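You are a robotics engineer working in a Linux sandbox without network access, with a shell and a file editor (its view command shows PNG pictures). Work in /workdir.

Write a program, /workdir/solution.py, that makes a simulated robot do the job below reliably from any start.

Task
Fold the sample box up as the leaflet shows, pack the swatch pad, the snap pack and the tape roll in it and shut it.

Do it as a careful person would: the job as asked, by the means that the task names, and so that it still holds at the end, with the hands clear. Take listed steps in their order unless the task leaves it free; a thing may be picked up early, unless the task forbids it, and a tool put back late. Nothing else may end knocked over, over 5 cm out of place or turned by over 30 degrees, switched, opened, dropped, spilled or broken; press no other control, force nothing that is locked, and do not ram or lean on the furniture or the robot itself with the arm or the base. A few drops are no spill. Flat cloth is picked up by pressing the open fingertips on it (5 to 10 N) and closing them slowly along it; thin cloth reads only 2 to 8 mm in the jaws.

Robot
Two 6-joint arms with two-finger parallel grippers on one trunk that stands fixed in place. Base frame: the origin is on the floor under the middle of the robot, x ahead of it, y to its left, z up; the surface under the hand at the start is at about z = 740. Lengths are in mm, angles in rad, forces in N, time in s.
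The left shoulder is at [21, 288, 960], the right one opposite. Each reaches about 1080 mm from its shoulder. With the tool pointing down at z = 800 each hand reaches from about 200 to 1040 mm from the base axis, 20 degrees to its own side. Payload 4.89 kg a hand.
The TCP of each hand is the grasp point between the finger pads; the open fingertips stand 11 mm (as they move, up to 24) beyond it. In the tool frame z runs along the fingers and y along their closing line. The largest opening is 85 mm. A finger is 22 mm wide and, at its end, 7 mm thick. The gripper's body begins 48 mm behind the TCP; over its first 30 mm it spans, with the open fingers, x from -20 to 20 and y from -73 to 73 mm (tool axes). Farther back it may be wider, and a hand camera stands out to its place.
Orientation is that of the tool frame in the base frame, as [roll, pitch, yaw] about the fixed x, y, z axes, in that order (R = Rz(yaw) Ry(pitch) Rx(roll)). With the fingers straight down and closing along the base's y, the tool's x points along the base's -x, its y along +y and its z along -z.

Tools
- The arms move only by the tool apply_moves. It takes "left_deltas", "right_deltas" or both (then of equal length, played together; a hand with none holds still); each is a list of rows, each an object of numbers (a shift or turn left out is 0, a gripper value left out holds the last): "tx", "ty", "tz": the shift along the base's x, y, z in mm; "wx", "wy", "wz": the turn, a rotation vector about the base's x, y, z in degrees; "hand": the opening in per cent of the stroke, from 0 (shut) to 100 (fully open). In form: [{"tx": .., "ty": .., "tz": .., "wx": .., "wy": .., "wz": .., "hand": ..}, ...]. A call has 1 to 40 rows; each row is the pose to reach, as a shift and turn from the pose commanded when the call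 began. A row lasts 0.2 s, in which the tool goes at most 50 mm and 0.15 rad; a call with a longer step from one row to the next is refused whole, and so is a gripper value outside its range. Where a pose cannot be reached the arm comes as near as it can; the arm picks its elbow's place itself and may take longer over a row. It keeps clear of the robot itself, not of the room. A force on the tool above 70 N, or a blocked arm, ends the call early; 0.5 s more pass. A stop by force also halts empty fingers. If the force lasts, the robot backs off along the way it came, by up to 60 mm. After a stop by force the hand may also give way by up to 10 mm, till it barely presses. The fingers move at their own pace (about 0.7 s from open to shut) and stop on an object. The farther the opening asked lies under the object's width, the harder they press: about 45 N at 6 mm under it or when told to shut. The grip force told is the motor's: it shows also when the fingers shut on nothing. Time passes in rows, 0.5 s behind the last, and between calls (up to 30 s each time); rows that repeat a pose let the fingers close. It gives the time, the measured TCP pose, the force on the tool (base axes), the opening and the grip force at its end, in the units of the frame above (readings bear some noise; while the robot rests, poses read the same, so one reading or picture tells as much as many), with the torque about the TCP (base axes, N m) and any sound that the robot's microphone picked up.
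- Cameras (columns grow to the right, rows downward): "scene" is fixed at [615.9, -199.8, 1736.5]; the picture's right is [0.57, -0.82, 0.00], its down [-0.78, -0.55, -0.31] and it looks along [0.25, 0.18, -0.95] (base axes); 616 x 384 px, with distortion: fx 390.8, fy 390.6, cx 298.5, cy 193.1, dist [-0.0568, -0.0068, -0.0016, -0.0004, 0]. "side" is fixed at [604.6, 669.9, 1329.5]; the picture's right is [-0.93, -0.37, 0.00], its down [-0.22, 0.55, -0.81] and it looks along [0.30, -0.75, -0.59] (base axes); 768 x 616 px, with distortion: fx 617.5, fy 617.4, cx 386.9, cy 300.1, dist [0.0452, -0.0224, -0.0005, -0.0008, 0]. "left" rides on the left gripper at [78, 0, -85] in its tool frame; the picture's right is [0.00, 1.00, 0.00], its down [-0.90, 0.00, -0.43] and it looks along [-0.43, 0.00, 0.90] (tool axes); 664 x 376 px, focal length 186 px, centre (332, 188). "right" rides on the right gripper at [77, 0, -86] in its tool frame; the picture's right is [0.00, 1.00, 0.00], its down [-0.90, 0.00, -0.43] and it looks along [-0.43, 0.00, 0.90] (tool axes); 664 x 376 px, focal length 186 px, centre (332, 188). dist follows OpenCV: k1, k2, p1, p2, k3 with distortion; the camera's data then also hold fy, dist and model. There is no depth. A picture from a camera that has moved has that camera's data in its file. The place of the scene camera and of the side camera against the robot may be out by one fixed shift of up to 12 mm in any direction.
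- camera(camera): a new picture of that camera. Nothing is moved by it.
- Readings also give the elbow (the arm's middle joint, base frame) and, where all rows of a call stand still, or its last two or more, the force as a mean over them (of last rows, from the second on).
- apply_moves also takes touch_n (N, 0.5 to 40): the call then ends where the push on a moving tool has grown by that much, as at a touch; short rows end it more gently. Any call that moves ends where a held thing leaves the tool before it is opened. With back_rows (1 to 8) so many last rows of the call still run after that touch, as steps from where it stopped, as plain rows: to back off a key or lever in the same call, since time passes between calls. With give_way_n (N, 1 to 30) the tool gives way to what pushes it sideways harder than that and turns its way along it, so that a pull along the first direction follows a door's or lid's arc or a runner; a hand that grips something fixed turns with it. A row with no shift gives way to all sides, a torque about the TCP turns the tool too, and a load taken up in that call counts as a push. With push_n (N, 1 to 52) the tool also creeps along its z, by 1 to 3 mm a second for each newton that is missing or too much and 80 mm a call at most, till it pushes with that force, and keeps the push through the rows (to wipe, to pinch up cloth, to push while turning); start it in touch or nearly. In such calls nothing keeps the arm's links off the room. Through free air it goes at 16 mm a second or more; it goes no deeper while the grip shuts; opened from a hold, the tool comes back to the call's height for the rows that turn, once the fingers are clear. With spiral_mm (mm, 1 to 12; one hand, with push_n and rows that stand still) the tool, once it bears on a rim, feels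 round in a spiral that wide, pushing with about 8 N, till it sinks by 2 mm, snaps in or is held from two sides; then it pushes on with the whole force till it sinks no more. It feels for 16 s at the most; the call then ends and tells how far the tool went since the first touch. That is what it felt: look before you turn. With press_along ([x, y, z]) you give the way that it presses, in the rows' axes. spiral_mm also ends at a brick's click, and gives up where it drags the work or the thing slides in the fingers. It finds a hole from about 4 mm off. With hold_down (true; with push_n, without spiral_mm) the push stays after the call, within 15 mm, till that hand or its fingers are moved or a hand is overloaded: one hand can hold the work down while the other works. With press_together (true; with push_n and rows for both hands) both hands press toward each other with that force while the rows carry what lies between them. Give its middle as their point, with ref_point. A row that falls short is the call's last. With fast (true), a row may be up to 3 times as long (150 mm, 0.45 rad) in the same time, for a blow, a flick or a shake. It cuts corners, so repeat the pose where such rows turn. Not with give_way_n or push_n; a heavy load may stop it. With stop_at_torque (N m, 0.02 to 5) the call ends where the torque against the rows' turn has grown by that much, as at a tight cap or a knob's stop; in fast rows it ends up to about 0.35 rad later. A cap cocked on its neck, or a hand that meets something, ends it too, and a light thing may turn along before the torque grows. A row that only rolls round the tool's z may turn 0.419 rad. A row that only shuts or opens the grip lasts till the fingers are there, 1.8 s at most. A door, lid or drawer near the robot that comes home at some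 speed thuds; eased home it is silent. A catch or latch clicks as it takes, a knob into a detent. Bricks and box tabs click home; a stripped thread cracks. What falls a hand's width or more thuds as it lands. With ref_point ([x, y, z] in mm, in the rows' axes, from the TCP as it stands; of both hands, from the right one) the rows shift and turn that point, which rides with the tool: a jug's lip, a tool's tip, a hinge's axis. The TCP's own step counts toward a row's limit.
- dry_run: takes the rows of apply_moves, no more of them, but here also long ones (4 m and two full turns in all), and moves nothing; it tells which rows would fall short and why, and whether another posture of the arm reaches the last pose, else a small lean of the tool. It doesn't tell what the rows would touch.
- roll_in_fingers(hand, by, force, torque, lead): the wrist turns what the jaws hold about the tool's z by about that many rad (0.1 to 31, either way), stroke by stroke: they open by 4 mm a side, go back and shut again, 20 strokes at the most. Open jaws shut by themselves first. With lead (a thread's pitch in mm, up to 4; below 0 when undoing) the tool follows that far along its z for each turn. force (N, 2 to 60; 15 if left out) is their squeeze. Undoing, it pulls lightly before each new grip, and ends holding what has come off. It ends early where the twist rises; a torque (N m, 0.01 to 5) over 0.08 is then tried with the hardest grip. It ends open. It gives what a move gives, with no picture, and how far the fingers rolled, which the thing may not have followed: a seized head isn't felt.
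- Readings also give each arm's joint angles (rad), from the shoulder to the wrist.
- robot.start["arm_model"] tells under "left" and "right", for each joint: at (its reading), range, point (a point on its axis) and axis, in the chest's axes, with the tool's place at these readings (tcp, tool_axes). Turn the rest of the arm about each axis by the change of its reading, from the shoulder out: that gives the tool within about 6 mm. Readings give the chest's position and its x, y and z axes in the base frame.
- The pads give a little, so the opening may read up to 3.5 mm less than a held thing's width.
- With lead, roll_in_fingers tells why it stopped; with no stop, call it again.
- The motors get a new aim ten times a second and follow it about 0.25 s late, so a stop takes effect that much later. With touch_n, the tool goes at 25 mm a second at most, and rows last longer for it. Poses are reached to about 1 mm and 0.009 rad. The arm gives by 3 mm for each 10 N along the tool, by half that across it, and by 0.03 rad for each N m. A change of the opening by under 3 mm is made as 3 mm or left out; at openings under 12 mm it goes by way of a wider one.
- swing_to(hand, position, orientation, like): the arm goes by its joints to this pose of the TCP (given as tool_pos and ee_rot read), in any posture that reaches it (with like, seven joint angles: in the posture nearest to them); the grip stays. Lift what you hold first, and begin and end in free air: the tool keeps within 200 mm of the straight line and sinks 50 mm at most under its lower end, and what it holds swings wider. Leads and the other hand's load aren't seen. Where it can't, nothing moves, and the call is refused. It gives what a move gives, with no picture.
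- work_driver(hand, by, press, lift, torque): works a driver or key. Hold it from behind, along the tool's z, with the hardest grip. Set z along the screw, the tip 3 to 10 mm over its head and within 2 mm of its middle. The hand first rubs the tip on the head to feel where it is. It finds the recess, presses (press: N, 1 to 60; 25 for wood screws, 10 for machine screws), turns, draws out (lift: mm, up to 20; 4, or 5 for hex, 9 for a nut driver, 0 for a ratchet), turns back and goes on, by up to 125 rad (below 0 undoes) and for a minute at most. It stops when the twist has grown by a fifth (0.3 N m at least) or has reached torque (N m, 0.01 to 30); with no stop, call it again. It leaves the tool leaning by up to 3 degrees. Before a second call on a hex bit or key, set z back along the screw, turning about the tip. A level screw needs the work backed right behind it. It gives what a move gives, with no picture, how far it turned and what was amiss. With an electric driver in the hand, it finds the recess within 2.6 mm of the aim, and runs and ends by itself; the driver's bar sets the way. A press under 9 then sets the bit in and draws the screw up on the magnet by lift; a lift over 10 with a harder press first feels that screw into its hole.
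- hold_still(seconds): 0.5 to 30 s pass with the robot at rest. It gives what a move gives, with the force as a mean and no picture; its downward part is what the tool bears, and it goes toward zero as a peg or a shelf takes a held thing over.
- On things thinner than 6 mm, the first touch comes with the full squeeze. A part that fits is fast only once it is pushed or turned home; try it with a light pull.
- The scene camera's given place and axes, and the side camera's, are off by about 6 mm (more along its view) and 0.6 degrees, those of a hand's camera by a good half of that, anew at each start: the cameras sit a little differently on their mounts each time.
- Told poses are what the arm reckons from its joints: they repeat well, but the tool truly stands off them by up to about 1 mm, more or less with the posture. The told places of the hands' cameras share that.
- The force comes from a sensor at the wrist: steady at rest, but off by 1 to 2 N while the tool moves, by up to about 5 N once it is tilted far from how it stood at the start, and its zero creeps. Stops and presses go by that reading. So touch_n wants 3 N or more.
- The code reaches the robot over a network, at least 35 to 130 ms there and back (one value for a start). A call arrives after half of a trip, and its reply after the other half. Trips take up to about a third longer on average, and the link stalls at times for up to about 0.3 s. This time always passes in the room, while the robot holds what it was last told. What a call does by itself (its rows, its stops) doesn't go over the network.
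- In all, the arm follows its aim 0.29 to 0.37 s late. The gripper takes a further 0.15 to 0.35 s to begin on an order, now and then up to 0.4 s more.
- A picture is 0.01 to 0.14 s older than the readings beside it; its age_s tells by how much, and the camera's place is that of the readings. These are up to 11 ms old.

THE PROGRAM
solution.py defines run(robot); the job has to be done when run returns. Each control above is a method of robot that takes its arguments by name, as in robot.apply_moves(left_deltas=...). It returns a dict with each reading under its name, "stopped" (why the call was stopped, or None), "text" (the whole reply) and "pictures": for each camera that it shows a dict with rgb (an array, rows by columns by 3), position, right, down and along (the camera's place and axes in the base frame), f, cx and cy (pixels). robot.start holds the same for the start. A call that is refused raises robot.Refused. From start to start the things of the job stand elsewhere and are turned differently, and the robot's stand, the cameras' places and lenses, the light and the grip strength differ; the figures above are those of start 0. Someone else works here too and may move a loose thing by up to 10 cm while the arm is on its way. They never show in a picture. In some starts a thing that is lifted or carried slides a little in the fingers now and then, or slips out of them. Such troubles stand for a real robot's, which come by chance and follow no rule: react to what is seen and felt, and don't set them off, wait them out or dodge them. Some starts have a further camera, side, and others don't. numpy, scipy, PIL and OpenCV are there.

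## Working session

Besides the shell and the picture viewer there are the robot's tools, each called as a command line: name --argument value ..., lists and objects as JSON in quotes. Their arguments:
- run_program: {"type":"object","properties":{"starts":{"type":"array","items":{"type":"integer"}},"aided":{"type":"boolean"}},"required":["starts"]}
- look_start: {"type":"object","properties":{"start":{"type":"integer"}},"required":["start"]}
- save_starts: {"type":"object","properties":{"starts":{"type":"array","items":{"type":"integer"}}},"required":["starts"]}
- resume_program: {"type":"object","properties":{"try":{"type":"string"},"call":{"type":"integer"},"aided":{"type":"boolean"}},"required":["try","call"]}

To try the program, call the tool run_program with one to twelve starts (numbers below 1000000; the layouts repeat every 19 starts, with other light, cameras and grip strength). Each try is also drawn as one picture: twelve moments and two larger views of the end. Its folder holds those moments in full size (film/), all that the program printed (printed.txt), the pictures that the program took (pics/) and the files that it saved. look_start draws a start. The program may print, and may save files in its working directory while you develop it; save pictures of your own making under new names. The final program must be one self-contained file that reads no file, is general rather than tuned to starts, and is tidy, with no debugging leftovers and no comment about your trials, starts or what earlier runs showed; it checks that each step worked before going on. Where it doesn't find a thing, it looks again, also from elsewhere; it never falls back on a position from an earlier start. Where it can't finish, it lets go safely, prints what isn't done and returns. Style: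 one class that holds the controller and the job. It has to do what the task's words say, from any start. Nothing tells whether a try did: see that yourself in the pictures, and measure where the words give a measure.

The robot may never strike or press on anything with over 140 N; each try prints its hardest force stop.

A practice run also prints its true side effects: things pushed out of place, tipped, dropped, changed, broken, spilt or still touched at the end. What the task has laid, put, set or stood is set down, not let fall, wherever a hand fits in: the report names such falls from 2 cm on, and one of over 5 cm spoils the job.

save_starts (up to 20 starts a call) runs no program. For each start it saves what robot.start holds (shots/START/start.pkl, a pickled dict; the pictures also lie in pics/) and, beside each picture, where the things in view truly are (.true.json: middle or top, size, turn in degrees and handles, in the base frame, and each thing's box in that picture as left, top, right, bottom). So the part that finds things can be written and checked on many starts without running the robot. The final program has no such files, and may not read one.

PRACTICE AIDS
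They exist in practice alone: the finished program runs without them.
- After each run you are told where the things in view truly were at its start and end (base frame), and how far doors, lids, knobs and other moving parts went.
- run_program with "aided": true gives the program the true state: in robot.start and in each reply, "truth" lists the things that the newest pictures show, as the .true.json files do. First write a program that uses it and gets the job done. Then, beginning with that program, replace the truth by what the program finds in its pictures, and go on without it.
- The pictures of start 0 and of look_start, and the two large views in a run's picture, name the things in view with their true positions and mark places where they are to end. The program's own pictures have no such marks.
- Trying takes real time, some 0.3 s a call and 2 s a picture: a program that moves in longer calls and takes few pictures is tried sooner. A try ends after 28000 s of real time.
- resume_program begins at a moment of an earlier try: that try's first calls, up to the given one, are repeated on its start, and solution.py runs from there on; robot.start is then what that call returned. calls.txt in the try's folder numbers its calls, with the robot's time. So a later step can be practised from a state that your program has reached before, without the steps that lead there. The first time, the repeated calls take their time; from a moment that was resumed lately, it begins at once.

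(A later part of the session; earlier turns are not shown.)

```bash
cd /workdir && sed -n 1,420p solution.py
```

```text
"""Folds the sample box, packs the swatch pad, the snap pack and the tape roll in it and shuts it.

Lengths are in mm and angles in degrees. The box's frame has its origin on the table under the middle of the base,
x across the box away from the robot, y toward the lid and z up.
"""
import itertools
import re
from types import SimpleNamespace

import cv2
import numpy as np
from scipy.spatial import cKDTree
from scipy.spatial.transform import Rotation as Rot

X, Y, Z = np.eye(3)
HANDS = ('left', 'right')
JOINTS = [0, 1, 3, 4, 5, 6]
TABLE = 740.0
CELL = 2.0
GRID = np.stack(np.meshgrid(np.arange(300, 1300, CELL), np.arange(-850, 750, CELL), 0, indexing='ij'), -1)[:, :, 0]
UPRIGHT = Rot.from_matrix(np.diag([-1.0, 1.0, -1.0]))


def sin(a):
    return np.sin(np.radians(a))


def cos(a):
    return np.cos(np.radians(a))


def vec(*a):
    return np.array(a, float)


def unit(v):
    return v / np.linalg.norm(v)


def tip_length(gap):
    """How far the fingertips stand beyond the TCP at this opening."""
    return np.sqrt(57.0 ** 2 - (gap / 2 - 5.9) ** 2) - 32.7


def make_arm(model, chest):
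    """The kinematic chain of one arm, in the base frame."""
    at, limits, point, axis = (np.array(model[key], float)[JOINTS] for key in ('at', 'range', 'point', 'axis'))
    return SimpleNamespace(at=at, range=limits, point=point + chest, axis=np.array([unit(a) for a in axis]),
                           tcp=np.array(model['tcp']) + chest, turn=Rot.from_matrix(np.array(model['tool_axes']).T).as_matrix())


def forward(arm, q):
    """The tool's place and turn at these joint angles, and the joints' points and axes."""
    r, t, points, axes = np.eye(3), np.zeros(3), [], []
    for p, a, turn in zip(arm.point, arm.axis, Rot.from_rotvec(arm.axis * (q - arm.at)[:, None]).as_matrix()):
        points.append(r @ p + t)
        axes.append(r @ a)
        r, t = r @ turn, t + r @ (p - turn @ p)
    return r @ arm.tcp + t, r @ arm.turn, np.array(points), np.array(axes)


def inverse(arm, pose, q):
    """Joint angles near q that reach the pose, or None."""
    for _ in range(25):
        p, r, points, axes = forward(arm, q)
        error = np.r_[pose[0] - p, 300 * (pose[1] * Rot.from_matrix(r.T)).as_rotvec()]
        if np.linalg.norm(error) < 0.3:
            return q if np.all((q > arm.range[:, 0] + 0.03) & (q < arm.range[:, 1] - 0.03)) else None
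        jac = np.vstack([np.cross(axes, p - points).T, 300 * axes.T])
        change = np.linalg.solve(jac.T @ jac + 4 * np.eye(6), jac.T @ error)
        q = q + change * min(1.0, 0.3 / np.abs(change).max())
    return None


def arm_spheres(arm, q, gap, loaded=False):
    """Spheres that enclose the arm and its load, as rows of x, y, z, radius."""
    p, r, points, _ = forward(arm, q)
    end, half = tip_length(gap), gap / 2
    hand = [(x, s * y, z, size) for s in (-1, 1) for x, y, z, size in
            [(sx, half + 3, end - depth, 7) for sx in (-5, 5) for depth in (7, 19)] +
            [(0, half + 9, end - 35, 15), (0, 26 + half * 0.65, end - 52, 17), (0, 46 + half * 0.2, -50, 20),
             (0, 46 + half * 0.2, -70, 20), (0, 15 + half * 0.2, -42, 20)]]
    hand += [(89, 0, -104, 30), (55, 0, -108, 14)] + [(0, 0, z, 43) for z in range(-90, -276, -37)]
    hand += [(x, y, end - 2, 10) for x in (-36, -12, 12, 36) for y in (-18, 0, 18) if loaded]
    hand = np.array(hand, float)
    hand[:, :3] = hand[:, :3] @ r.T + p
    elbow, first, second, third = points[2], points[3], points[4], p - 242 * r[:, 2]
    links = [np.linspace(second + 0.2 * (second - third), third, 4), np.linspace(first + 0.15 * (first - second), second, 5),
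             np.linspace(elbow, first, 10)]
    return np.vstack([hand] + [np.c_[link, np.full(len(link), 46.0)] for link in links])


def clearance(a, b):
    return (np.linalg.norm(a[:, None, :3] - b[None, :, :3], axis=2) - a[:, None, 3] - b[None, :, 3]).min()


def mirrored(half):
    return half + [(-x, y) for x, y in half[::-1]]


def blank_panels():
    """The flat blank: for each panel its parent, a point of its crease, the way it runs from there, and its outline."""
    panels = {'base': (None, (0, 0), Y, mirrored([(86.5, -81.5), (86.5, 81.5)])),
              'front wall': ('base', (0, -81.5), -Y, mirrored([(87.5, -132.6), (87.5, -81.5)])),
              'wall top': ('front wall', (0, -132.6), -Y, mirrored([(83, -139.3), (83, -132.6)])),
              'inner wall': ('wall top', (0, -139.3), -Y,
                             mirrored([(31, -186.5), (33, -189.5), (61, -189.5), (63, -186.5), (80, -186.5), (83, -139.3)])),
              'back wall': ('base', (0, 81.5), Y, mirrored([(86, 81.5), (86, 132.6)])),
              'lid': ('back wall', (0, 132.6), Y, mirrored([(82, 132.6), (82, 285.7)])),
              'flap': ('lid', (0, 285.7), Y, mirrored([(76, 285.7), (64.7, 327.3)]))}
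    side = np.array([(86.5, -78), (136.5, -78), (136.5, 78), (86.5, 78)])
    wing = np.array([(82, 139), (95, 143.3), (109.8, 159.1), (123.8, 185), (123.8, 262), (82, 278.3)])
    ear = np.array([(88, 78.2), (134.5, 78.2), (134.5, 116.8), (124.7, 136.8), (88, 136.8)])
    for sx in (-1, 1):
        panels['side', sx] = ('base', (sx * 86.5, 0), sx * X, side[::sx] * (sx, 1))
        panels['wing', sx] = ('lid', (sx * 82, 0), sx * X, wing[::sx] * (sx, 1))
        for sy in (-1, 1):
            panels['ear', sx, sy] = (('side', sx), (0, sy * 78.2), sy * Y, ear[::sx * sy] * (sx, sy))
    return panels


PANELS = blank_panels()


def panel_frames(folds):
    """Turn and shift that take each panel from the flat blank to its place at these crease angles."""
    frames = {None: (np.eye(3), np.zeros(3))}
    for name, (parent, crease, out, _) in PANELS.items():
        r, t = frames[parent]
        a, pivot = folds.get(name, 0), vec(*crease, 1.5)
        turn = np.eye(3) + (cos(a) - 1) * (np.outer(out, out) + np.outer(Z, Z)) + sin(a) * (np.outer(Z, out) - np.outer(out, Z))
        frames[name] = (r @ turn, t + r @ (pivot - turn @ pivot))
    return frames


def rim_points(spacing=6.0):
    """Points along the outlines of all panels: panel number, place and outward direction in the flat blank."""
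    found = []
    for number, (_, _, _, outline) in enumerate(PANELS.values()):
        for a, b in zip(np.array(outline), np.roll(outline, -1, axis=0)):
            n = int(np.linalg.norm(b - a) / spacing)
            found += [(number, vec(*(a + (b - a) * (k + 0.5) / n), 1.5), np.cross(unit(vec(*(b - a), 0)), Z)) for k in range(n)]
    return [np.array(column) for column in zip(*found)]


RIM = rim_points()

# Length and width of each thing, and where it is to lie in the box.
THINGS = {'swatch pad': (84, 48, (-31, -12)), 'snap pack': (62, 44, (32, -26)), 'tape roll': (50, 50, (31, 38))}

# The outermost places at which fingertips come down beside the blank.
WORK_SPOTS = np.array([(172, -8, 0), (160, 224, 0), (140, -135, 0), (135, 135, 0), (0, -225, 0), (0, 367, 0)], float)


def box_axes(yaw):
    """Columns: across the box away from the robot, along it toward the lid, up."""
    return np.column_stack([vec(cos(yaw), sin(yaw), 0) * np.sign(cos(yaw)), vec(-sin(yaw), cos(yaw), 0), Z])


def rim_places(place, folds):
    """The outline points in the base frame, and how each one's panel is turned."""
    frames, axes = panel_frames(folds), box_axes(place[2])
    r, t = (np.array([frames[name][i] for name in PANELS])[RIM[0]] for i in (0, 1))
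    return (np.einsum('nij,nj->ni', r, RIM[1]) + t) @ axes.T + vec(*place[:2], TABLE), axes @ r


def box_spheres(place, folds):
    return np.c_[rim_places(place, folds)[0], np.full(len(RIM[0]), 6.0)]


def sample(image, pixels):
    return cv2.remap(image, np.clip(pixels, -9, 9999).astype(np.float32), None, cv2.INTER_LINEAR)


def make_view(picture, mount, spheres):
    """One picture with its camera; colours are taken relative to those of the table."""
    view = SimpleNamespace()
    view.picture = picture
    view.size = picture['rgb'].shape[:2]
    view.matrix = np.array([[picture['f'], 0, picture['cx']], [0, picture.get('fy', picture['f']), picture['cy']], [0, 0, 1.0]])
    view.dist = np.array(picture.get('dist', np.zeros(5)), float)
    remount(view, mount)
    pixels = np.indices(view.size)[::-1].reshape(2, -1).T.astype(np.float32)
    rays = np.c_[cv2.undistortPoints(pixels[:, None], view.matrix, view.dist)[:, 0], np.ones(len(pixels))] @ view.axes.T
    rays = (rays / np.linalg.norm(rays, axis=1)[:, None]).reshape(*view.size, 3).astype(np.float32)
    centres, radii = spheres[:, :3] - view.position, spheres[:, 3] + 3
    square = (centres ** 2).sum(1) - radii ** 2
    hidden = (rays[::2, ::2] @ centres[square > 900].T.astype(np.float32) > np.sqrt(square[square > 900])).any(2)
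    view.free = cv2.resize(1 - hidden.astype(np.float32), view.size[::-1])
    view.ground = view.position + rays * ((TABLE - view.position[2]) / np.minimum(rays[..., 2:], -1e-3))
    rgb = picture['rgb'].astype(np.float32) + 4
    middle = rgb[(np.abs(view.ground[..., :2] - (770, -50)) < (170, 480)).all(2) & (view.free > 0)]
    if len(middle) < 100:
        raise RuntimeError('the table is not in the picture')
    level = np.percentile(middle[:, 2], 85)
    table = middle[middle[:, 2] > 0.72 * level]
    table = table[table.max(1) <= max(250, np.percentile(table.max(1), 5))]
    view.rgb = rgb / np.median(table / table[:, 2:], axis=0) / np.float32(level)
    view.red, view.green, view.blue = np.log(cv2.GaussianBlur(view.rgb, (0, 0), 0.8)).transpose(2, 0, 1)
    warmth = view.red - view.blue
    view.card = ((warmth > 0.36) & (view.red - view.green > 0.2 * warmth) & (view.red > -1.7)).astype(np.float32)
    return view


def remount(view, mount):
    """Corrects the camera by a shift (mm) and a turn (degrees) in its own axes, and for its blur of borders (pixels)."""
    axes = np.column_stack([view.picture[k] for k in ('right', 'down', 'along')])
    view.position = np.array(view.picture['position']) + axes @ mount[:3]
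    view.axes = axes @ Rot.from_rotvec(mount[3:6], degrees=True).as_matrix()
    view.swell = mount[6]


def project(view, points):
    d = (points - view.position) @ view.axes
    x, y = (d[..., i] / np.maximum(d[..., 2], 5) for i in (0, 1))
    k1, k2, p1, p2, k3 = view.dist
    r = x * x + y * y
    g = 1 + r * (k1 + r * (k2 + r * k3))
    x, y = x * g + 2 * p1 * x * y + p2 * (r + 2 * x * x), y * g + p1 * (r + 2 * y * y) + 2 * p2 * x * y
    return np.stack([x, y], -1) * view.matrix.diagonal()[:2] + view.matrix[:2, 2] - 0.5


def ground_plan(view, image, z):
    """The image as a map of the level plane at height z, on GRID."""
    return sample(image, project(view, GRID + Z * z))


def silhouette(view, place, folds):
    mask, frames, axes = np.zeros(view.size, np.uint8), panel_frames(folds), box_axes(place[2])
    for name, (_, _, _, outline) in PANELS.items():
        r, t = frames[name]
        corners = (np.array([(x, y, z) for x, y in outline for z in (0, 3)]) @ r.T + t) @ axes.T + vec(*place[:2], TABLE)
        cv2.fillConvexPoly(mask, cv2.convexHull(np.round(project(view, corners) * 16).astype(np.int32)), 1, shift=4)
    return mask.astype(np.float32)


def agreement(view, place, folds):
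    """How many more pixels within the box's outline show card than do not."""
    return (silhouette(view, place, folds) * (2 * view.card - 1) * view.free).sum()


def rim_pixels(view, place, folds):
    """Where the panels' outlines show: pixels, outward directions and distances."""
    points, r = rim_places(place, folds)
    pixels = project(view, points)
    along, out, face = (project(view, points + np.einsum('nij,nj->ni', r, d)) - pixels
                        for d in (np.cross(Z, RIM[2]), RIM[2], 0 * RIM[2] + 1.5 * Z))
    normal = along[:, ::-1] * (1, -1) / (np.linalg.norm(along, axis=1)[:, None] + 1e-9)
    normal *= np.where((normal * out).sum(1) < 0, -1, 1)[:, None]
    return pixels + normal * (np.abs((normal * face).sum(1))[:, None] + view.swell), normal


def match_rim(view, place, folds, reach):
    """Finds the card's border near the expected one: point numbers, pixels, directions, and how many were sought."""
    pixels, normal = rim_pixels(view, place, folds)
    def along(image, steps):
        return sample(image, pixels[:, None] + normal[:, None] * np.asarray(steps)[None, :, None])
    sought = (along(silhouette(view, place, folds), [2.5, 4]).max(1) < 0.3) & (along(view.free, [-4, 0, 4]).min(1) > 0.99)
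    steps = np.arange(-reach - 3, reach + 3.1, 0.5)
    colour, card = along(view.rgb, steps), along(view.card, steps)
    slope = np.linalg.norm(colour[:, 8:-4] - colour[:, 4:-8], axis=2)
    score = slope * (card[:, :-12] + card[:, 2:-10] > 0.7) * (card[:, 12:] < 0.5) * (along(view.free, steps[12:]) > 0.5)
    best, steps = score.argmax(1), steps[6:-6]
    weight = np.maximum(slope - 0.5 * score.max(1)[:, None], 0) * (np.abs(steps - steps[best][:, None]) <= 1.5)
    offset = (weight * steps).sum(1) / (weight.sum(1) + 1e-9)
    found = np.flatnonzero(sought & (score.max(1) > 0.1))
    return found, (pixels + normal * offset[:, None])[found], normal[found], sought.sum()


def free_room(view):
    """How far each place of GRID is from anything that is not bare table."""
    rough = cv2.morphologyEx(np.dstack([view.red, view.blue]), cv2.MORPH_GRADIENT, np.ones((3, 3))).max(2)
    bare = (rough < 0.12) & (view.green > -0.7) & (np.abs(view.red - view.blue) < 0.2)
    return CELL * cv2.distanceTransform((ground_plan(view, bare * view.free, TABLE) > 0.5).astype(np.uint8), cv2.DIST_L2, 5)


def spot_thing(view, name, near=None):
    """Middle of the top and direction of the length of a thing, or None."""
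    length, width, _ = THINGS[name]
    greenish, bluish = view.green - view.red, view.blue - view.green
    colour = {'swatch pad': np.minimum.reduce([bluish - 0.09, 0.15 - abs(greenish - 0.3 * bluish), -0.25 - view.green]),
              'snap pack': -bluish - 2 * abs(greenish) - 0.11,
              'tape roll': greenish - np.maximum(0.22, bluish)}[name]
    colour = ground_plan(view, np.where((view.free > 0) & (view.green > -2.2), colour, -0.1), TABLE + 19)
    mask = (colour > 0).astype(np.uint8)
    mask &= cv2.boxFilter(mask, -1, (3, 3), normalize=False) > 2
    if name == 'snap pack':
        mask = cv2.dilate(mask, np.ones((15, 15))) & (colour > -0.055)
    count, groups = cv2.connectedComponents(cv2.dilate(mask, np.ones((9, 9))))
    best = (1.0, None)
    for group in range(1, count):
        upper = cv2.convexHull(GRID[(groups == group) & (mask > 0)][:, :2].astype(np.float32))
        lower = upper + (upper - view.position[:2]) * 19 / (view.position[2] - TABLE - 19)
        area, without_sides = cv2.intersectConvexConvex(upper, lower.astype(np.float32)) if len(upper) > 2 else (0, None)
        for outline in [upper, without_sides] if area > 0 else [upper]:
            middle, size, angle = cv2.minAreaRect(outline)
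            misfit = np.hypot(max(size) - length, min(size) - width) / 30
            misfit += 0 if near is None else np.linalg.norm(middle - near[:2]) / 1000
            if misfit < best[0] and 450 < middle[0] < 1150:
                best = (misfit, (vec(*middle, TABLE + 19), angle + 90 * (size[1] > size[0])))
    return best[1]


class Job:
    def __init__(self, robot):
        self.robot = robot
        self.now = robot.start
        self.aim = {h: self.measured(h) for h in HANDS}
        self.arms = {h: make_arm(self.now['arm_model'][h], np.array(self.now['chest position'])) for h in HANDS}
        self.mounts = {camera: np.zeros(7) for camera in (*HANDS, 'scene', 'side')}
        self.fixed_cameras = [camera for camera in ('scene', 'side') if camera in self.now['pictures']]
        self.carrier = None
        self.clicks = 0
        self.folds = {}
        self.things = {}
        self.edge = None
        self.set_box(vec(750, 0, 0))  # only a frame to move in until the box is seen

    # Moving. Places are in the box's frame unless they are whole poses.

    def call(self, name, **args):
        reply = getattr(self.robot, name)(**args)
        if name != 'camera':
            self.now = reply
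        self.clicks += str(reply.get('heard')).count('click')
        return reply

    def measured(self, hand):
        return (np.array(self.now[hand + '_tool_pos'], float), Rot.from_euler('xyz', self.now[hand + '_ee_rot']))

    def set_box(self, place):
        self.place, self.origin, self.axes = place, vec(*place[:2], TABLE), box_axes(place[2])
        self.back, self.front = HANDS if self.axes[1, 1] > 0 else HANDS[::-1]

    def local(self, point):
        return self.axes.T @ (point - self.origin)

    def pose(self, tip, camera, lean=0.0, toward=X, gap=0.0):
        """TCP pose for a fingertip centre in the box frame; the wrist leans toward a level direction."""
        turn = Rot.from_rotvec(np.cross(Z, toward) * np.radians(lean))
        z, x = self.axes @ turn.apply(-Z), self.axes @ turn.apply(camera)
        return (self.origin + self.axes @ tip - z * tip_length(gap), Rot.from_matrix(np.column_stack([x, np.cross(z, x), z])))

    def shifted(self, hand, shift):
        return (self.aim[hand][0] + self.axes @ shift, self.aim[hand][1])

    def force(self, hand):
        return self.axes.T @ self.now[hand + '_wrist_force']

    def tip(self, hand):
        p, r = self.measured(hand)
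        return self.axes.T @ (p + r.apply(Z) * tip_length(min(self.now[hand + '_finger_gap'], 85)) - self.origin)

    def rows(self, paths, step=45.0, turn=0.14):
        """Cuts the hands' paths into rows that are played together."""
        rows = {h: [self.aim[h]] for h in paths}
        for i in range(max(map(len, paths.values()))):
            legs = {}
            for h, path in paths.items():
                (p0, r0), (p1, r1) = rows[h][-1], path[min(i, len(path) - 1)]
                legs[h] = (p0, r0, p1 - p0, (r1 * r0.inv()).as_rotvec())
            n = max(1, *(int(np.ceil(max(np.linalg.norm(d) / step, np.linalg.norm(w) / turn) - 1e-6)) for _, _, d, w in legs.values()))
            for h, (p0, r0, d, w) in legs.items():
                rows[h] += [(p0 + d * k / n, Rot.from_rotvec(w * k / n) * r0) for k in range(1, n + 1)]
        return {h: r[1:] for h, r in rows.items()}

    def joints(self, hand):
        return np.array(self.now[hand + '_joint angles'])[JOINTS]

    def body(self, hand, joints, gap=0.0):
        return arm_spheres(self.arms[hand], joints, min(85.0, max(self.now[hand + '_finger_gap'], gap)), hand == self.carrier)

    def objection(self, rows, gaps, shy=False):
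        """Why these rows must not be played, or None. Shy rows must keep off the box, too."""
        q = {h: self.joints(h) for h in HANDS}
        body = {h: self.body(h, q[h]) for h in HANDS}
        box = box_spheres(self.place, self.folds)
        least = min(4.0, clearance(*body.values()) - 1)
        for i in range(len(next(iter(rows.values())))):
            for h in rows:
                q[h] = inverse(self.arms[h], rows[h][i], q[h])
                if q[h] is None:
                    return 'a pose is out of reach of the %s arm' % h
                body[h] = self.body(h, q[h], gaps.get(h, 0))
                if shy and clearance(body[h], box) < 0:
                    return 'the box is in the way'
            if clearance(*body.values()) < least:
                return 'the arms would come too close'
        return None

    def play(self, paths, step=45.0, turn=0.14, gaps=None, rest=0, **options):
        """Moves the hands along their paths; False if that ended at a touch."""
        gaps = gaps or {}
        paths = {h: p if isinstance(p, list) else [p] for h, p in paths.items()}
        for h in gaps:
            paths.setdefault(h, [self.aim[h]])
        rows = {h: r + r[-1:] * rest for h, r in self.rows(paths, step, turn).items()}
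        objection = self.objection(rows, gaps)
        if objection:
            raise RuntimeError(objection)
        first, count = 0, len(next(iter(rows.values())))
        while first < count:
            args, last = {}, min(first + 40, count)
            for h in rows:
                p0, r0 = self.aim[h]
                grip = {'hand': float(np.clip(gaps[h] / 0.85, 0, 100))} if h in gaps else {}
                deltas = [np.r_[p - p0, (r * r0.inv()).as_rotvec(degrees=True)] for p, r in rows[h][first:last]]
                args[h + '_deltas'] = [dict(zip(('tx', 'ty', 'tz', 'wx', 'wy', 'wz'), map(float, d)), **grip) for d in deltas]
            stop = self.call('apply_moves', **args, **options)['stopped']
            short = any('reach' in key or 'short' in key for key in self.now)
            for h in rows:
                self.aim[h] = self.measured(h) if short or stop or 'push_n' in options else rows[h][last - 1]
            if stop and 'as much as was asked' in stop:
                return False
            if stop and 'left the tool' in stop and self.carrier:
                self.carrier = None
                raise RuntimeError('it slipped out of the hand')
            if short or stop and 'left the tool' not in stop:
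                raise RuntimeError('a move ended early')
            row = re.search(r'row (\d+)', stop or '')
```

```bash
cd /workdir && sed -n 420,800p solution.py
```

```text
            row = re.search(r'row (\d+)', stop or '')
            first = first + max(1, int(row.group(1)) - 1) if row else last
        return True

    def own(self, hand):
        return Y if hand == self.back else -Y

    def home(self, hand, point):
        """The level direction from a point of the base frame toward the hand's shoulder."""
        return unit(self.axes.T @ (vec(60, 420 if hand == 'left' else -420, point[2]) - point))

    def within_reach(self, hand, pose):
        """A pose near the hand, drawn toward the shoulder if the arm does not stretch so far."""
        if inverse(self.arms[hand], pose, self.joints(hand)) is None:
            return (pose[0] + 60 * self.axes @ self.home(hand, pose[0]), pose[1])
        return pose

    def route(self, hand, pose, gaps, height):
        """The lowest way to above the pose that keeps off the box and the other arm, or None."""
        def raised(p, level, x=None, y=None):
            place = self.local(p[0])
            place = vec(place[0] if x is None else x, place[1] if y is None else y, max(place[2], level + 24))
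            return (self.origin + self.axes @ place, p[1])
        here, side = self.aim[hand], self.own(hand)[1]
        for level in (height, 150, 215):
            start, end = self.within_reach(hand, raised(here, level)), raised(pose, level)
            ways = [[start, end]] + [[raised(p, level, y=side * max(aside, side * self.local(p[0])[1])) for p in (start, end)]
                                     for aside in (140, 200, 280, 380)]
            if hand == self.carrier:
                ways = [[start, end], [start, raised((start[0], end[1]), level, x=170), raised(pose, level, x=170, y=115)]]
            for a, b, *rest in ways:
                for turning in ([], [((a[0] + b[0]) / 2, UPRIGHT)]):
                    way = [start, a, *turning, b, *rest, end]
                    rows = self.rows({hand: way}, 22)[hand][len(self.rows({hand: [start]}, 22)[hand]):]
                    if not self.objection({hand: rows}, gaps, shy=True):
                        return way
        return None

    def room_at(self, hand, pose):
        """How far the arm would be from the box at this pose; below zero if it is out of reach."""
        q = inverse(self.arms[hand], pose, self.joints(hand))
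        return -1 if q is None else clearance(self.body(hand, q), box_spheres(self.place, self.folds))

    def approachable(self, hand, path):
        """Whether the hand can come down to this path and follow it, off the box and with reach to spare."""
        way = self.route(hand, path[0], {}, 60)
        if not way:
            return False
        point, turn = way[-1]
        beyond = (point - 10 * self.axes @ self.home(hand, point), turn)
        return not self.objection(self.rows({hand: way + [beyond] + path}), {}, shy=True)

    def travel(self, hand, pose, gap=None, height=75.0):
        """Goes to the pose from above."""
        gaps = {} if gap is None else {hand: gap}
        way = self.route(hand, pose, gaps, height)
        if not way:
            raise RuntimeError('there is no free way for the %s arm' % hand)
        if np.linalg.norm(way[0][0] - self.aim[hand][0]) > 1:
            self.play({hand: way[0]}, step=15 if hand == self.carrier else 45)
        self.play({hand: way[1:]}, gaps=gaps)
        if way[-1][0][2] > pose[0][2] + 0.1 and not self.play({hand: pose}, step=5, touch_n=12):
            raise RuntimeError('something is in the way of the %s hand' % hand)

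    def travel_to_any(self, hand, poses, gap=None, height=75.0):
        self.travel(hand, next((pose for pose in poses if self.approachable(hand, [pose])), poses[0]), gap, height)

    def stand_by(self, hand, distance=200):
        """Goes to where the hand's camera overlooks the box."""
        self.travel(hand, self.pose(self.own(hand) * distance + vec(25, 0, 130), -X))

    def retreat(self, hand):
        place = vec(400, 400 if hand == 'left' else -400, TABLE + 200)
        if np.linalg.norm(self.aim[hand][0] - place) > 10:
            self.travel(hand, (place, UPRIGHT))

    def lift_off(self, hand, height=70):
        self.play({hand: self.within_reach(hand, self.shifted(hand, Z * height))})
        self.aim[hand] = self.measured(hand)

    def press(self, hand, force, shift=vec(0, 0, 0)):
        self.play({hand: self.shifted(hand, shift)}, step=1.5, rest=3, push_n=force, hold_down=True, press_along=[0, 0, -1])

    def feel(self, hand, pose, step=1.5):
        """Creeps toward the pose; tells whether the hand met something twice at the same place."""
        last = None
        while not self.play({hand: pose}, step=step, touch_n=5):
            if last is not None and np.linalg.norm(self.aim[hand][0] - last) < 1.2:
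                return True
            last = self.aim[hand][0]
        return False

    # Seeing

    def view(self, camera):
        self.call('hold_still', seconds=0.5)
        picture = self.call('camera', camera=camera)['pictures'][camera]
        return make_view(picture, self.mounts[camera], np.vstack([self.body(h, self.joints(h)) for h in HANDS]))

    def search_box(self, view, span=40, folds=None):
        """The place at which the box's shape best covers the card in the picture."""
        seen = ground_plan(view, (2 * view.card - 1) * view.free, TABLE)[::2, ::2]
        best = (-np.inf, None)
        for yaw in self.place[2] + np.arange(-span, span + 1, 4):
            shape = ground_plan(view, silhouette(view, vec(780, -50, yaw), folds or self.folds), TABLE)[::2, ::2]
            halo = cv2.dilate(shape, np.ones((9, 9)))
            column, row, width, height = cv2.boundingRect((halo > 0).astype(np.uint8))
            scores = cv2.matchTemplate(seen, (2 * shape - halo)[row:row + height, column:column + width], cv2.TM_CCORR)
            _, score, _, (j, i) = cv2.minMaxLoc(scores / halo.sum())
            if score > best[0]:
                best = (score, vec(780 + (i - row) * 2 * CELL, -50 + (j - column) * 2 * CELL, yaw))
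        return best

    def fit(self, views, place, new={}, mount=None):
        """Fits the box to its border in the views: its place, its folds, the camera's mount and the share of the border found."""
        names = {**self.folds, **new}
        guess = np.r_[place, list(names.values()), [] if mount is None else mount]
        doubt = np.r_[30, 30, 10, [1.0 if name in self.folds else 3.0 for name in names],
                      [] if mount is None else [3, 3, 5, 0.3, 0.3, 0.3, 0.5]]
        def unpack(p):
            for view in views if mount is not None else []:
                remount(view, p[-7:])
            return p[:3], dict(zip(names, p[3:]))
        def misses(p):
            state = unpack(p)
            return np.concatenate([((rim_pixels(view, *state)[0][found] - pixels) * normal).sum(1)
                                   for view, (found, pixels, normal, _) in zip(views, matches)])
        p = guess
        for reach in (10, 6, 3, 2):
            matches = [match_rim(view, *unpack(p), reach) for view in views]
            for _ in range(2):
                miss = misses(p)
                slopes = np.array([(misses(p + 0.01 * e) - miss) / 0.01 for e in np.eye(len(p))])
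                weighted = slopes / (1 + (miss / (reach / 4)) ** 2) * (np.abs(slopes).max(0) < 30)
                p = p - np.linalg.solve(weighted @ slopes.T + np.diag(doubt ** -2.0), weighted @ miss + (p - guess) / doubt ** 2)
        return (*unpack(p), p[-7:], (np.abs(misses(p)) < 1).sum() / max(40, sum(m[3] for m in matches)))

    def find_edge(self, view, slopes):
        """The table's front edge as x at y = 0 and its slope."""
        ys, xs = np.arange(-450, 400, 10.0), np.arange(440, 740, 1.0)
        pixels = project(view, np.stack(np.broadcast_arrays(xs, ys[:, None], TABLE), -1))
        blue = sample(view.rgb[..., 2], pixels)
        usable = sample(view.free * (1 - silhouette(view, self.place, self.folds)), pixels) > 0.9
        rise = np.clip(blue[:, 8:] - blue[:, :-8], 0, None) * usable[:, 8:] * usable[:, :-8] * (blue[:, :-8] < 0.7)
        columns = np.clip(np.arange(rise.shape[1]) + np.round(slopes[:, None, None] * ys[:, None]).astype(int), 0, rise.shape[1] - 1)
        scores = rise[np.arange(len(ys))[:, None], columns].mean(1)
        i, j = np.unravel_index(scores.argmax(), scores.shape)
        if scores[i, j] < 0.05:
            raise RuntimeError("the table's edge is not to be seen")
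        return xs[j + 4], slopes[i]

    def locate(self, camera, leeway=np.inf, new={}):
        """Measures the box anew, and the angles of its new folds."""
        view, folds = self.view(camera), {**self.folds, **new}
        fits = [self.fit([view], self.place, new)]
        if fits[0][-1] < 0.6:
            guesses = [self.place + (x, y, 0) for x in (-20, 0, 20) for y in (-20, 0, 20) if x or y]
            fits += [self.fit([view], guess, new) for guess in guesses + [self.search_box(view, folds=folds)[1]]]
        place, angles, _, share = max(fits, key=lambda fit: fit[-1])
        if share < 0.5:
            raise RuntimeError('the box does not look as it should')
        if any(agreement(view, place, {**angles, name: 0}) > agreement(view, place, angles) + 50 for name in new):
            raise RuntimeError('a fold has not taken')
        moved = np.linalg.norm((place - self.place) * (1, 1, 2))
        self.set_box(place)
        self.folds.update({name: angles[name] for name in new})
        if moved > leeway:
            raise RuntimeError('the box has moved')
        return view

    def calibrate(self, hand):
        """Finds how the hand's camera sits on its mount from several views of the flat blank."""
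        views = []
        for camera, tip, lean in ((Y, (-30, 30, 150), 0), (-X, (40, 70, 130), 15), (-Y, (-30, 110, 90), 0)):
            self.travel(hand, self.pose(vec(*tip), camera, lean, -X), gap=85)
            views.append(self.view(hand))
        self.stand_by(hand)
        views.append(self.view(hand))
        place, _, mount, share = self.fit(views, self.search_box(views[1])[1], mount=np.zeros(7))
        if share < 0.75:
            raise RuntimeError('the blank does not look as it should')
        self.mounts[hand] = mount
        self.set_box(place)

    def looks(self):
        """Views of the table: from the fixed cameras, then from the hands at one place after another."""
        for hand in HANDS:
            self.retreat(hand)
        for camera in self.fixed_cameras:
            yield self.view(camera)
        for x, y in ((720, 100), (750, 350), (700, 550)):
            for hand, side in zip(HANDS, (1, -1)):
                self.travel(hand, (vec(x, side * y, TABLE + 220), UPRIGHT), gap=85)
                view = self.view(hand)
                self.retreat(hand)
                yield view

    def survey(self):
        """Finds the box, the table's edge and the things roughly; returns the view that shows them."""
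        for view in self.looks():
            score, place = self.search_box(view, 40 if self.folds else 180)
            if score > 0.55:
                self.set_box(self.fit([view], place, mount=np.zeros(7))[0])
                self.edge = self.find_edge(view, np.arange(-0.25, 0.25, 0.004))
                self.things = {name: spot_thing(view, name) or self.things.get(name) for name in THINGS}
                return view
        raise RuntimeError('the box is not to be seen')

    def find(self, name):
        """Brings a hand over the thing and measures it from there; returns that hand."""
        looks = self.looks()
        for aside in itertools.cycle((0, 50, -50)):
            for _ in range(4):
                if not self.things[name]:
                    break
                spot = self.things[name][0]
                hand, idle = HANDS if spot[1] > 0 else HANDS[::-1]
                home = self.home(hand, spot)
                above = self.local(spot) + Z * 75 + np.cross(home, Z) * aside
                self.retreat(idle)
                self.travel_to_any(hand, [self.pose(above + home * back, home, lean, home)
                                          for back, lean in ((-45, 0), (-5, 0), (15, 15), (35, 30), (100, 35))]
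                                   + [self.pose(above + home * 30 + Z * 90, home)], gap=85)
                self.things[name] = spot_thing(self.view(hand), name, spot)
                if self.things[name] and np.linalg.norm(self.things[name][0] - spot) < 25:
                    return hand
            view = next(looks, None)
            if view is None:
                raise RuntimeError('the %s is not to be seen' % name)
            self.things[name] = spot_thing(view, name)

    # Setting the blank right

    def depth(self, point):
        """How far a point of the base frame lies behind the table's edge."""
        return point[..., 0] - self.edge[0] - self.edge[1] * point[..., 1]

    def berth(self):
        """The place at which the box lies along the table's edge, in good reach of both arms."""
        x, slope = self.edge
        y, yaw = -80 * np.sign(self.axes[1, 1]), -np.degrees(np.arctan(slope))
        return vec(x + slope * y + 100, y, yaw + 180 * round((self.place[2] - yaw) / 180))

    def berthed(self):
        return np.linalg.norm((self.berth() - self.place) * (1, 0.5, 4)) < 9

    def make_room(self):
        """Puts aside the things that lie where the blank is to slide or where the fingers are to work."""
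        for _ in range(6):
            view = self.survey()
            goal = self.berth()
            needed = [rim_places(self.place + (goal - self.place) * share, self.folds)[0] for share in np.linspace(0.2, 1, 9)]
            needed = cKDTree(np.vstack(needed + [WORK_SPOTS @ box_axes(goal[2]).T + goal])[:, :2])
            name = next((n for n, seen in self.things.items() if seen and not self.inside(seen[0])
                         and needed.query(seen[0][:2])[0] < THINGS[n][0] / 2 + 25), None)
            if not name:
                return
            spots, room = GRID[::4, ::4].reshape(-1, 3), free_room(view)[::4, ::4].ravel()
            room = np.where((np.abs(self.depth(spots) - 195) < 135) & (spots[:, 0] < 920), np.minimum(room, 85), 0)
            room = np.minimum(room, needed.query(spots[:, :2], distance_upper_bound=150)[0] - 25)
            spot = spots[np.argmax(room - 0.1 * np.linalg.norm((spots - self.things[name][0])[:, :2], axis=1))]
            if not self.take(self.find(name), name):
                break
            camera = self.axes.T @ self.aim[self.carrier][1].apply(X)
            self.carry(name, self.local(spot)[:2], [unit(camera * (1, 1, 0)), -X], 36)
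            self.release()
        raise RuntimeError('there is no room on the table')

    def drag(self, goal):
        """Slides the blank to a new place under two fingertips; the one with the longer way presses harder."""
        turn = Rot.from_rotvec(-Y * np.radians(15)) * UPRIGHT
        on_table = [y for y in range(160, 251, 10) if self.depth(self.origin + self.axes[:, 1] * y) > 40]
        reach = {self.front: -20 if self.folds else -55, self.back: max(on_table, default=160)}
        def at(hand, share, h):
            x, y, yaw = self.place + (goal - self.place) * share
            return (vec(x - reach[hand] * sin(yaw), y + reach[hand] * cos(yaw), TABLE + h) - turn.apply(vec(11, 0, 24)), turn)
        depth, way = {}, {h: np.linalg.norm(at(h, 1, 0)[0] - at(h, 0, 0)[0]) for h in HANDS}
        longest = max(way.values())
        self.stand_by(self.back, 300)
        for hand in (self.front, self.back):
            self.travel(hand, at(hand, 0, 12), gap=0)
            self.feel(hand, at(hand, 0, -5))
            depth[hand] = self.aim[hand][0][2] - at(hand, 0, 0)[0][2] - 4 - 5 * way[hand] / longest
        self.play({h: at(h, 0, depth[h]) for h in HANDS}, step=2)
        score, place = self.search_box(self.view('scene'))
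        if score > 0.25 and np.linalg.norm((place - self.place) * (1, 1, 2)) > 40:
            raise RuntimeError('the blank has been moved')
        self.play({h: [at(h, share, depth[h]) for share in np.linspace(0, 1 + 5 / longest, 6)] for h in HANDS}, step=10, rest=1)
        self.play({h: [at(h, 1, 8), at(h, 1, 130)] for h in HANDS}, step=25)
        self.set_box(goal)

    def square_up(self):
        """Brings the blank to its berth by the front hand's camera."""
        for _ in range(6):
            self.stand_by(self.front)
            self.locate(self.front)
            if self.depth(self.origin) < 140:
                self.travel(self.front, self.pose(vec(-50, -250, 130), -X))
                self.edge = self.find_edge(self.view(self.front), vec(self.edge[1]))
            if self.berthed():
                return
            self.drag(self.berth())
        raise RuntimeError('the blank does not slide')

    def set_up(self):
        self.make_room()
        if not self.berthed():
            self.drag(self.berth())
        for hand, idle in ((self.back, self.front), (self.front, self.back)):
            self.stand_by(idle, 330)
            self.calibrate(hand)
        self.square_up()

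    # Folding

    def pin(self, hand, x, y, against):
        """Pins the card to the table, braced against a push in the given direction, and measures where it lies."""
        side = self.own(hand)
        def at(z):
            return self.pose(vec(x, y, z) + 11 * (cos(36) * -side + sin(36) * Z), -side, 36, side)
        self.travel(hand, at(9), gap=0)
        self.play({hand: at(-5)}, step=2, touch_n=5)
        self.press(hand, 35)
        self.press(hand, 35, np.clip(0.25 * (self.force(hand) - 6 * against), -5, 5) * (1, 1, 0))
        self.locate(self.front if hand == self.back else self.back, leeway=12)

    def pin_wall(self):
        """Pins the box down by the top of its front wall."""
        def at(z):
            return self.pose(vec(0, -82 + 11 * cos(28), z + 11 * sin(28)), -Y, 28, -Y)
        self.travel(self.front, at(62), gap=0)
        if self.play({self.front: at(42)}, step=2, touch_n=5):
            raise RuntimeError('the front wall is not where it should be')
        self.press(self.front, 28)

    def peel(self, hand, crease, out, length, camera, upto, press=3.5, clear=12):
        """Lifts a flat panel by friction on its edge, in small stages while the crease begins to yield."""
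        def at(r, h):
            return self.pose(crease + out * (r + 11) + Z * h, camera)
        def lifted(a):
            r = edge - np.interp(a, [10, 38], [5, press])
            return at(r * cos(a), floor + r * sin(a))
        self.travel(hand, at(length + clear, 6), gap=0)
        for _ in range(8):
            self.play({hand: at(length + 8, 6)}, step=10)
            self.play({hand: at(length + 8, -4)}, step=1.5, touch_n=4)
            floor = self.tip(hand)[2]
            if not self.feel(hand, at(length - 8, floor + 1.0)):
                return
            edge = np.clip((self.tip(hand) - crease) @ out - 11.5, length - 2, length + 3)
            path = [at(edge, floor - 2)] * 2 + [at(edge - 5, floor - 2)] * 4 + [lifted(a) for a in range(0, 11, 2)]
            for stage in [path] + [lifted(a) for a in np.arange(12, 21, 1.2)]:
                self.play({hand: stage}, step=8)
            self.play({hand: [lifted(a) for a in np.linspace(22, upto, int(upto / 5))]}, step=8, rest=2)
            push = self.force(hand) @ out
            self.play({hand: at(length + clear, length)}, step=15, rest=2)
            if push - self.force(hand) @ out > 1.2 + press / 2:
                return
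            self.play({hand: at(length + clear, 6)}, step=15)
        raise RuntimeError('a panel does not come off the table')

    def sweep(self, hand, crease, out, length, upto, camera, radius, dwell=0.5):
        """Gets under a peeled panel, pushes it over and holds it there while the crease sets."""
        half = 11 if abs(camera @ out) > 0.5 else 7
        def at(r, h):
            return self.pose(crease + out * (r + half) + Z * h, camera)
        self.play({hand: [at(length + 16, length), at(length + 8, 4)]}, step=20)
        path = [at(length * cos(a), np.clip(length * sin(a) - 12, 4, radius)) for a in (25, 35, 45, 55, 65, 75, 90)]
        path += [at(radius * cos(a) + 1.5 * sin(a), 1.5 + radius * sin(a) - 1.5 * cos(a)) for a in np.linspace(90, upto, 8)[1:]]
        self.play({hand: path}, step=6, rest=1)
        self.call('hold_still', seconds=dwell)
        push = self.force(hand)
        self.play({hand: [at(-5, 40), at(length, 40)]}, step=20, rest=2)
        if np.linalg.norm(push - self.force(hand)) < 2:
            raise RuntimeError('a panel slipped off the fingers')

    def fold_side(self, sx):
        self.stand_by(self.front)
        self.pin(self.back, -sx * 45, 0, -sx * X)
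        crease = vec(sx * 86.5, -8, 0)
        self.peel(self.front, crease, sx * X, 50, -X, 55)
```

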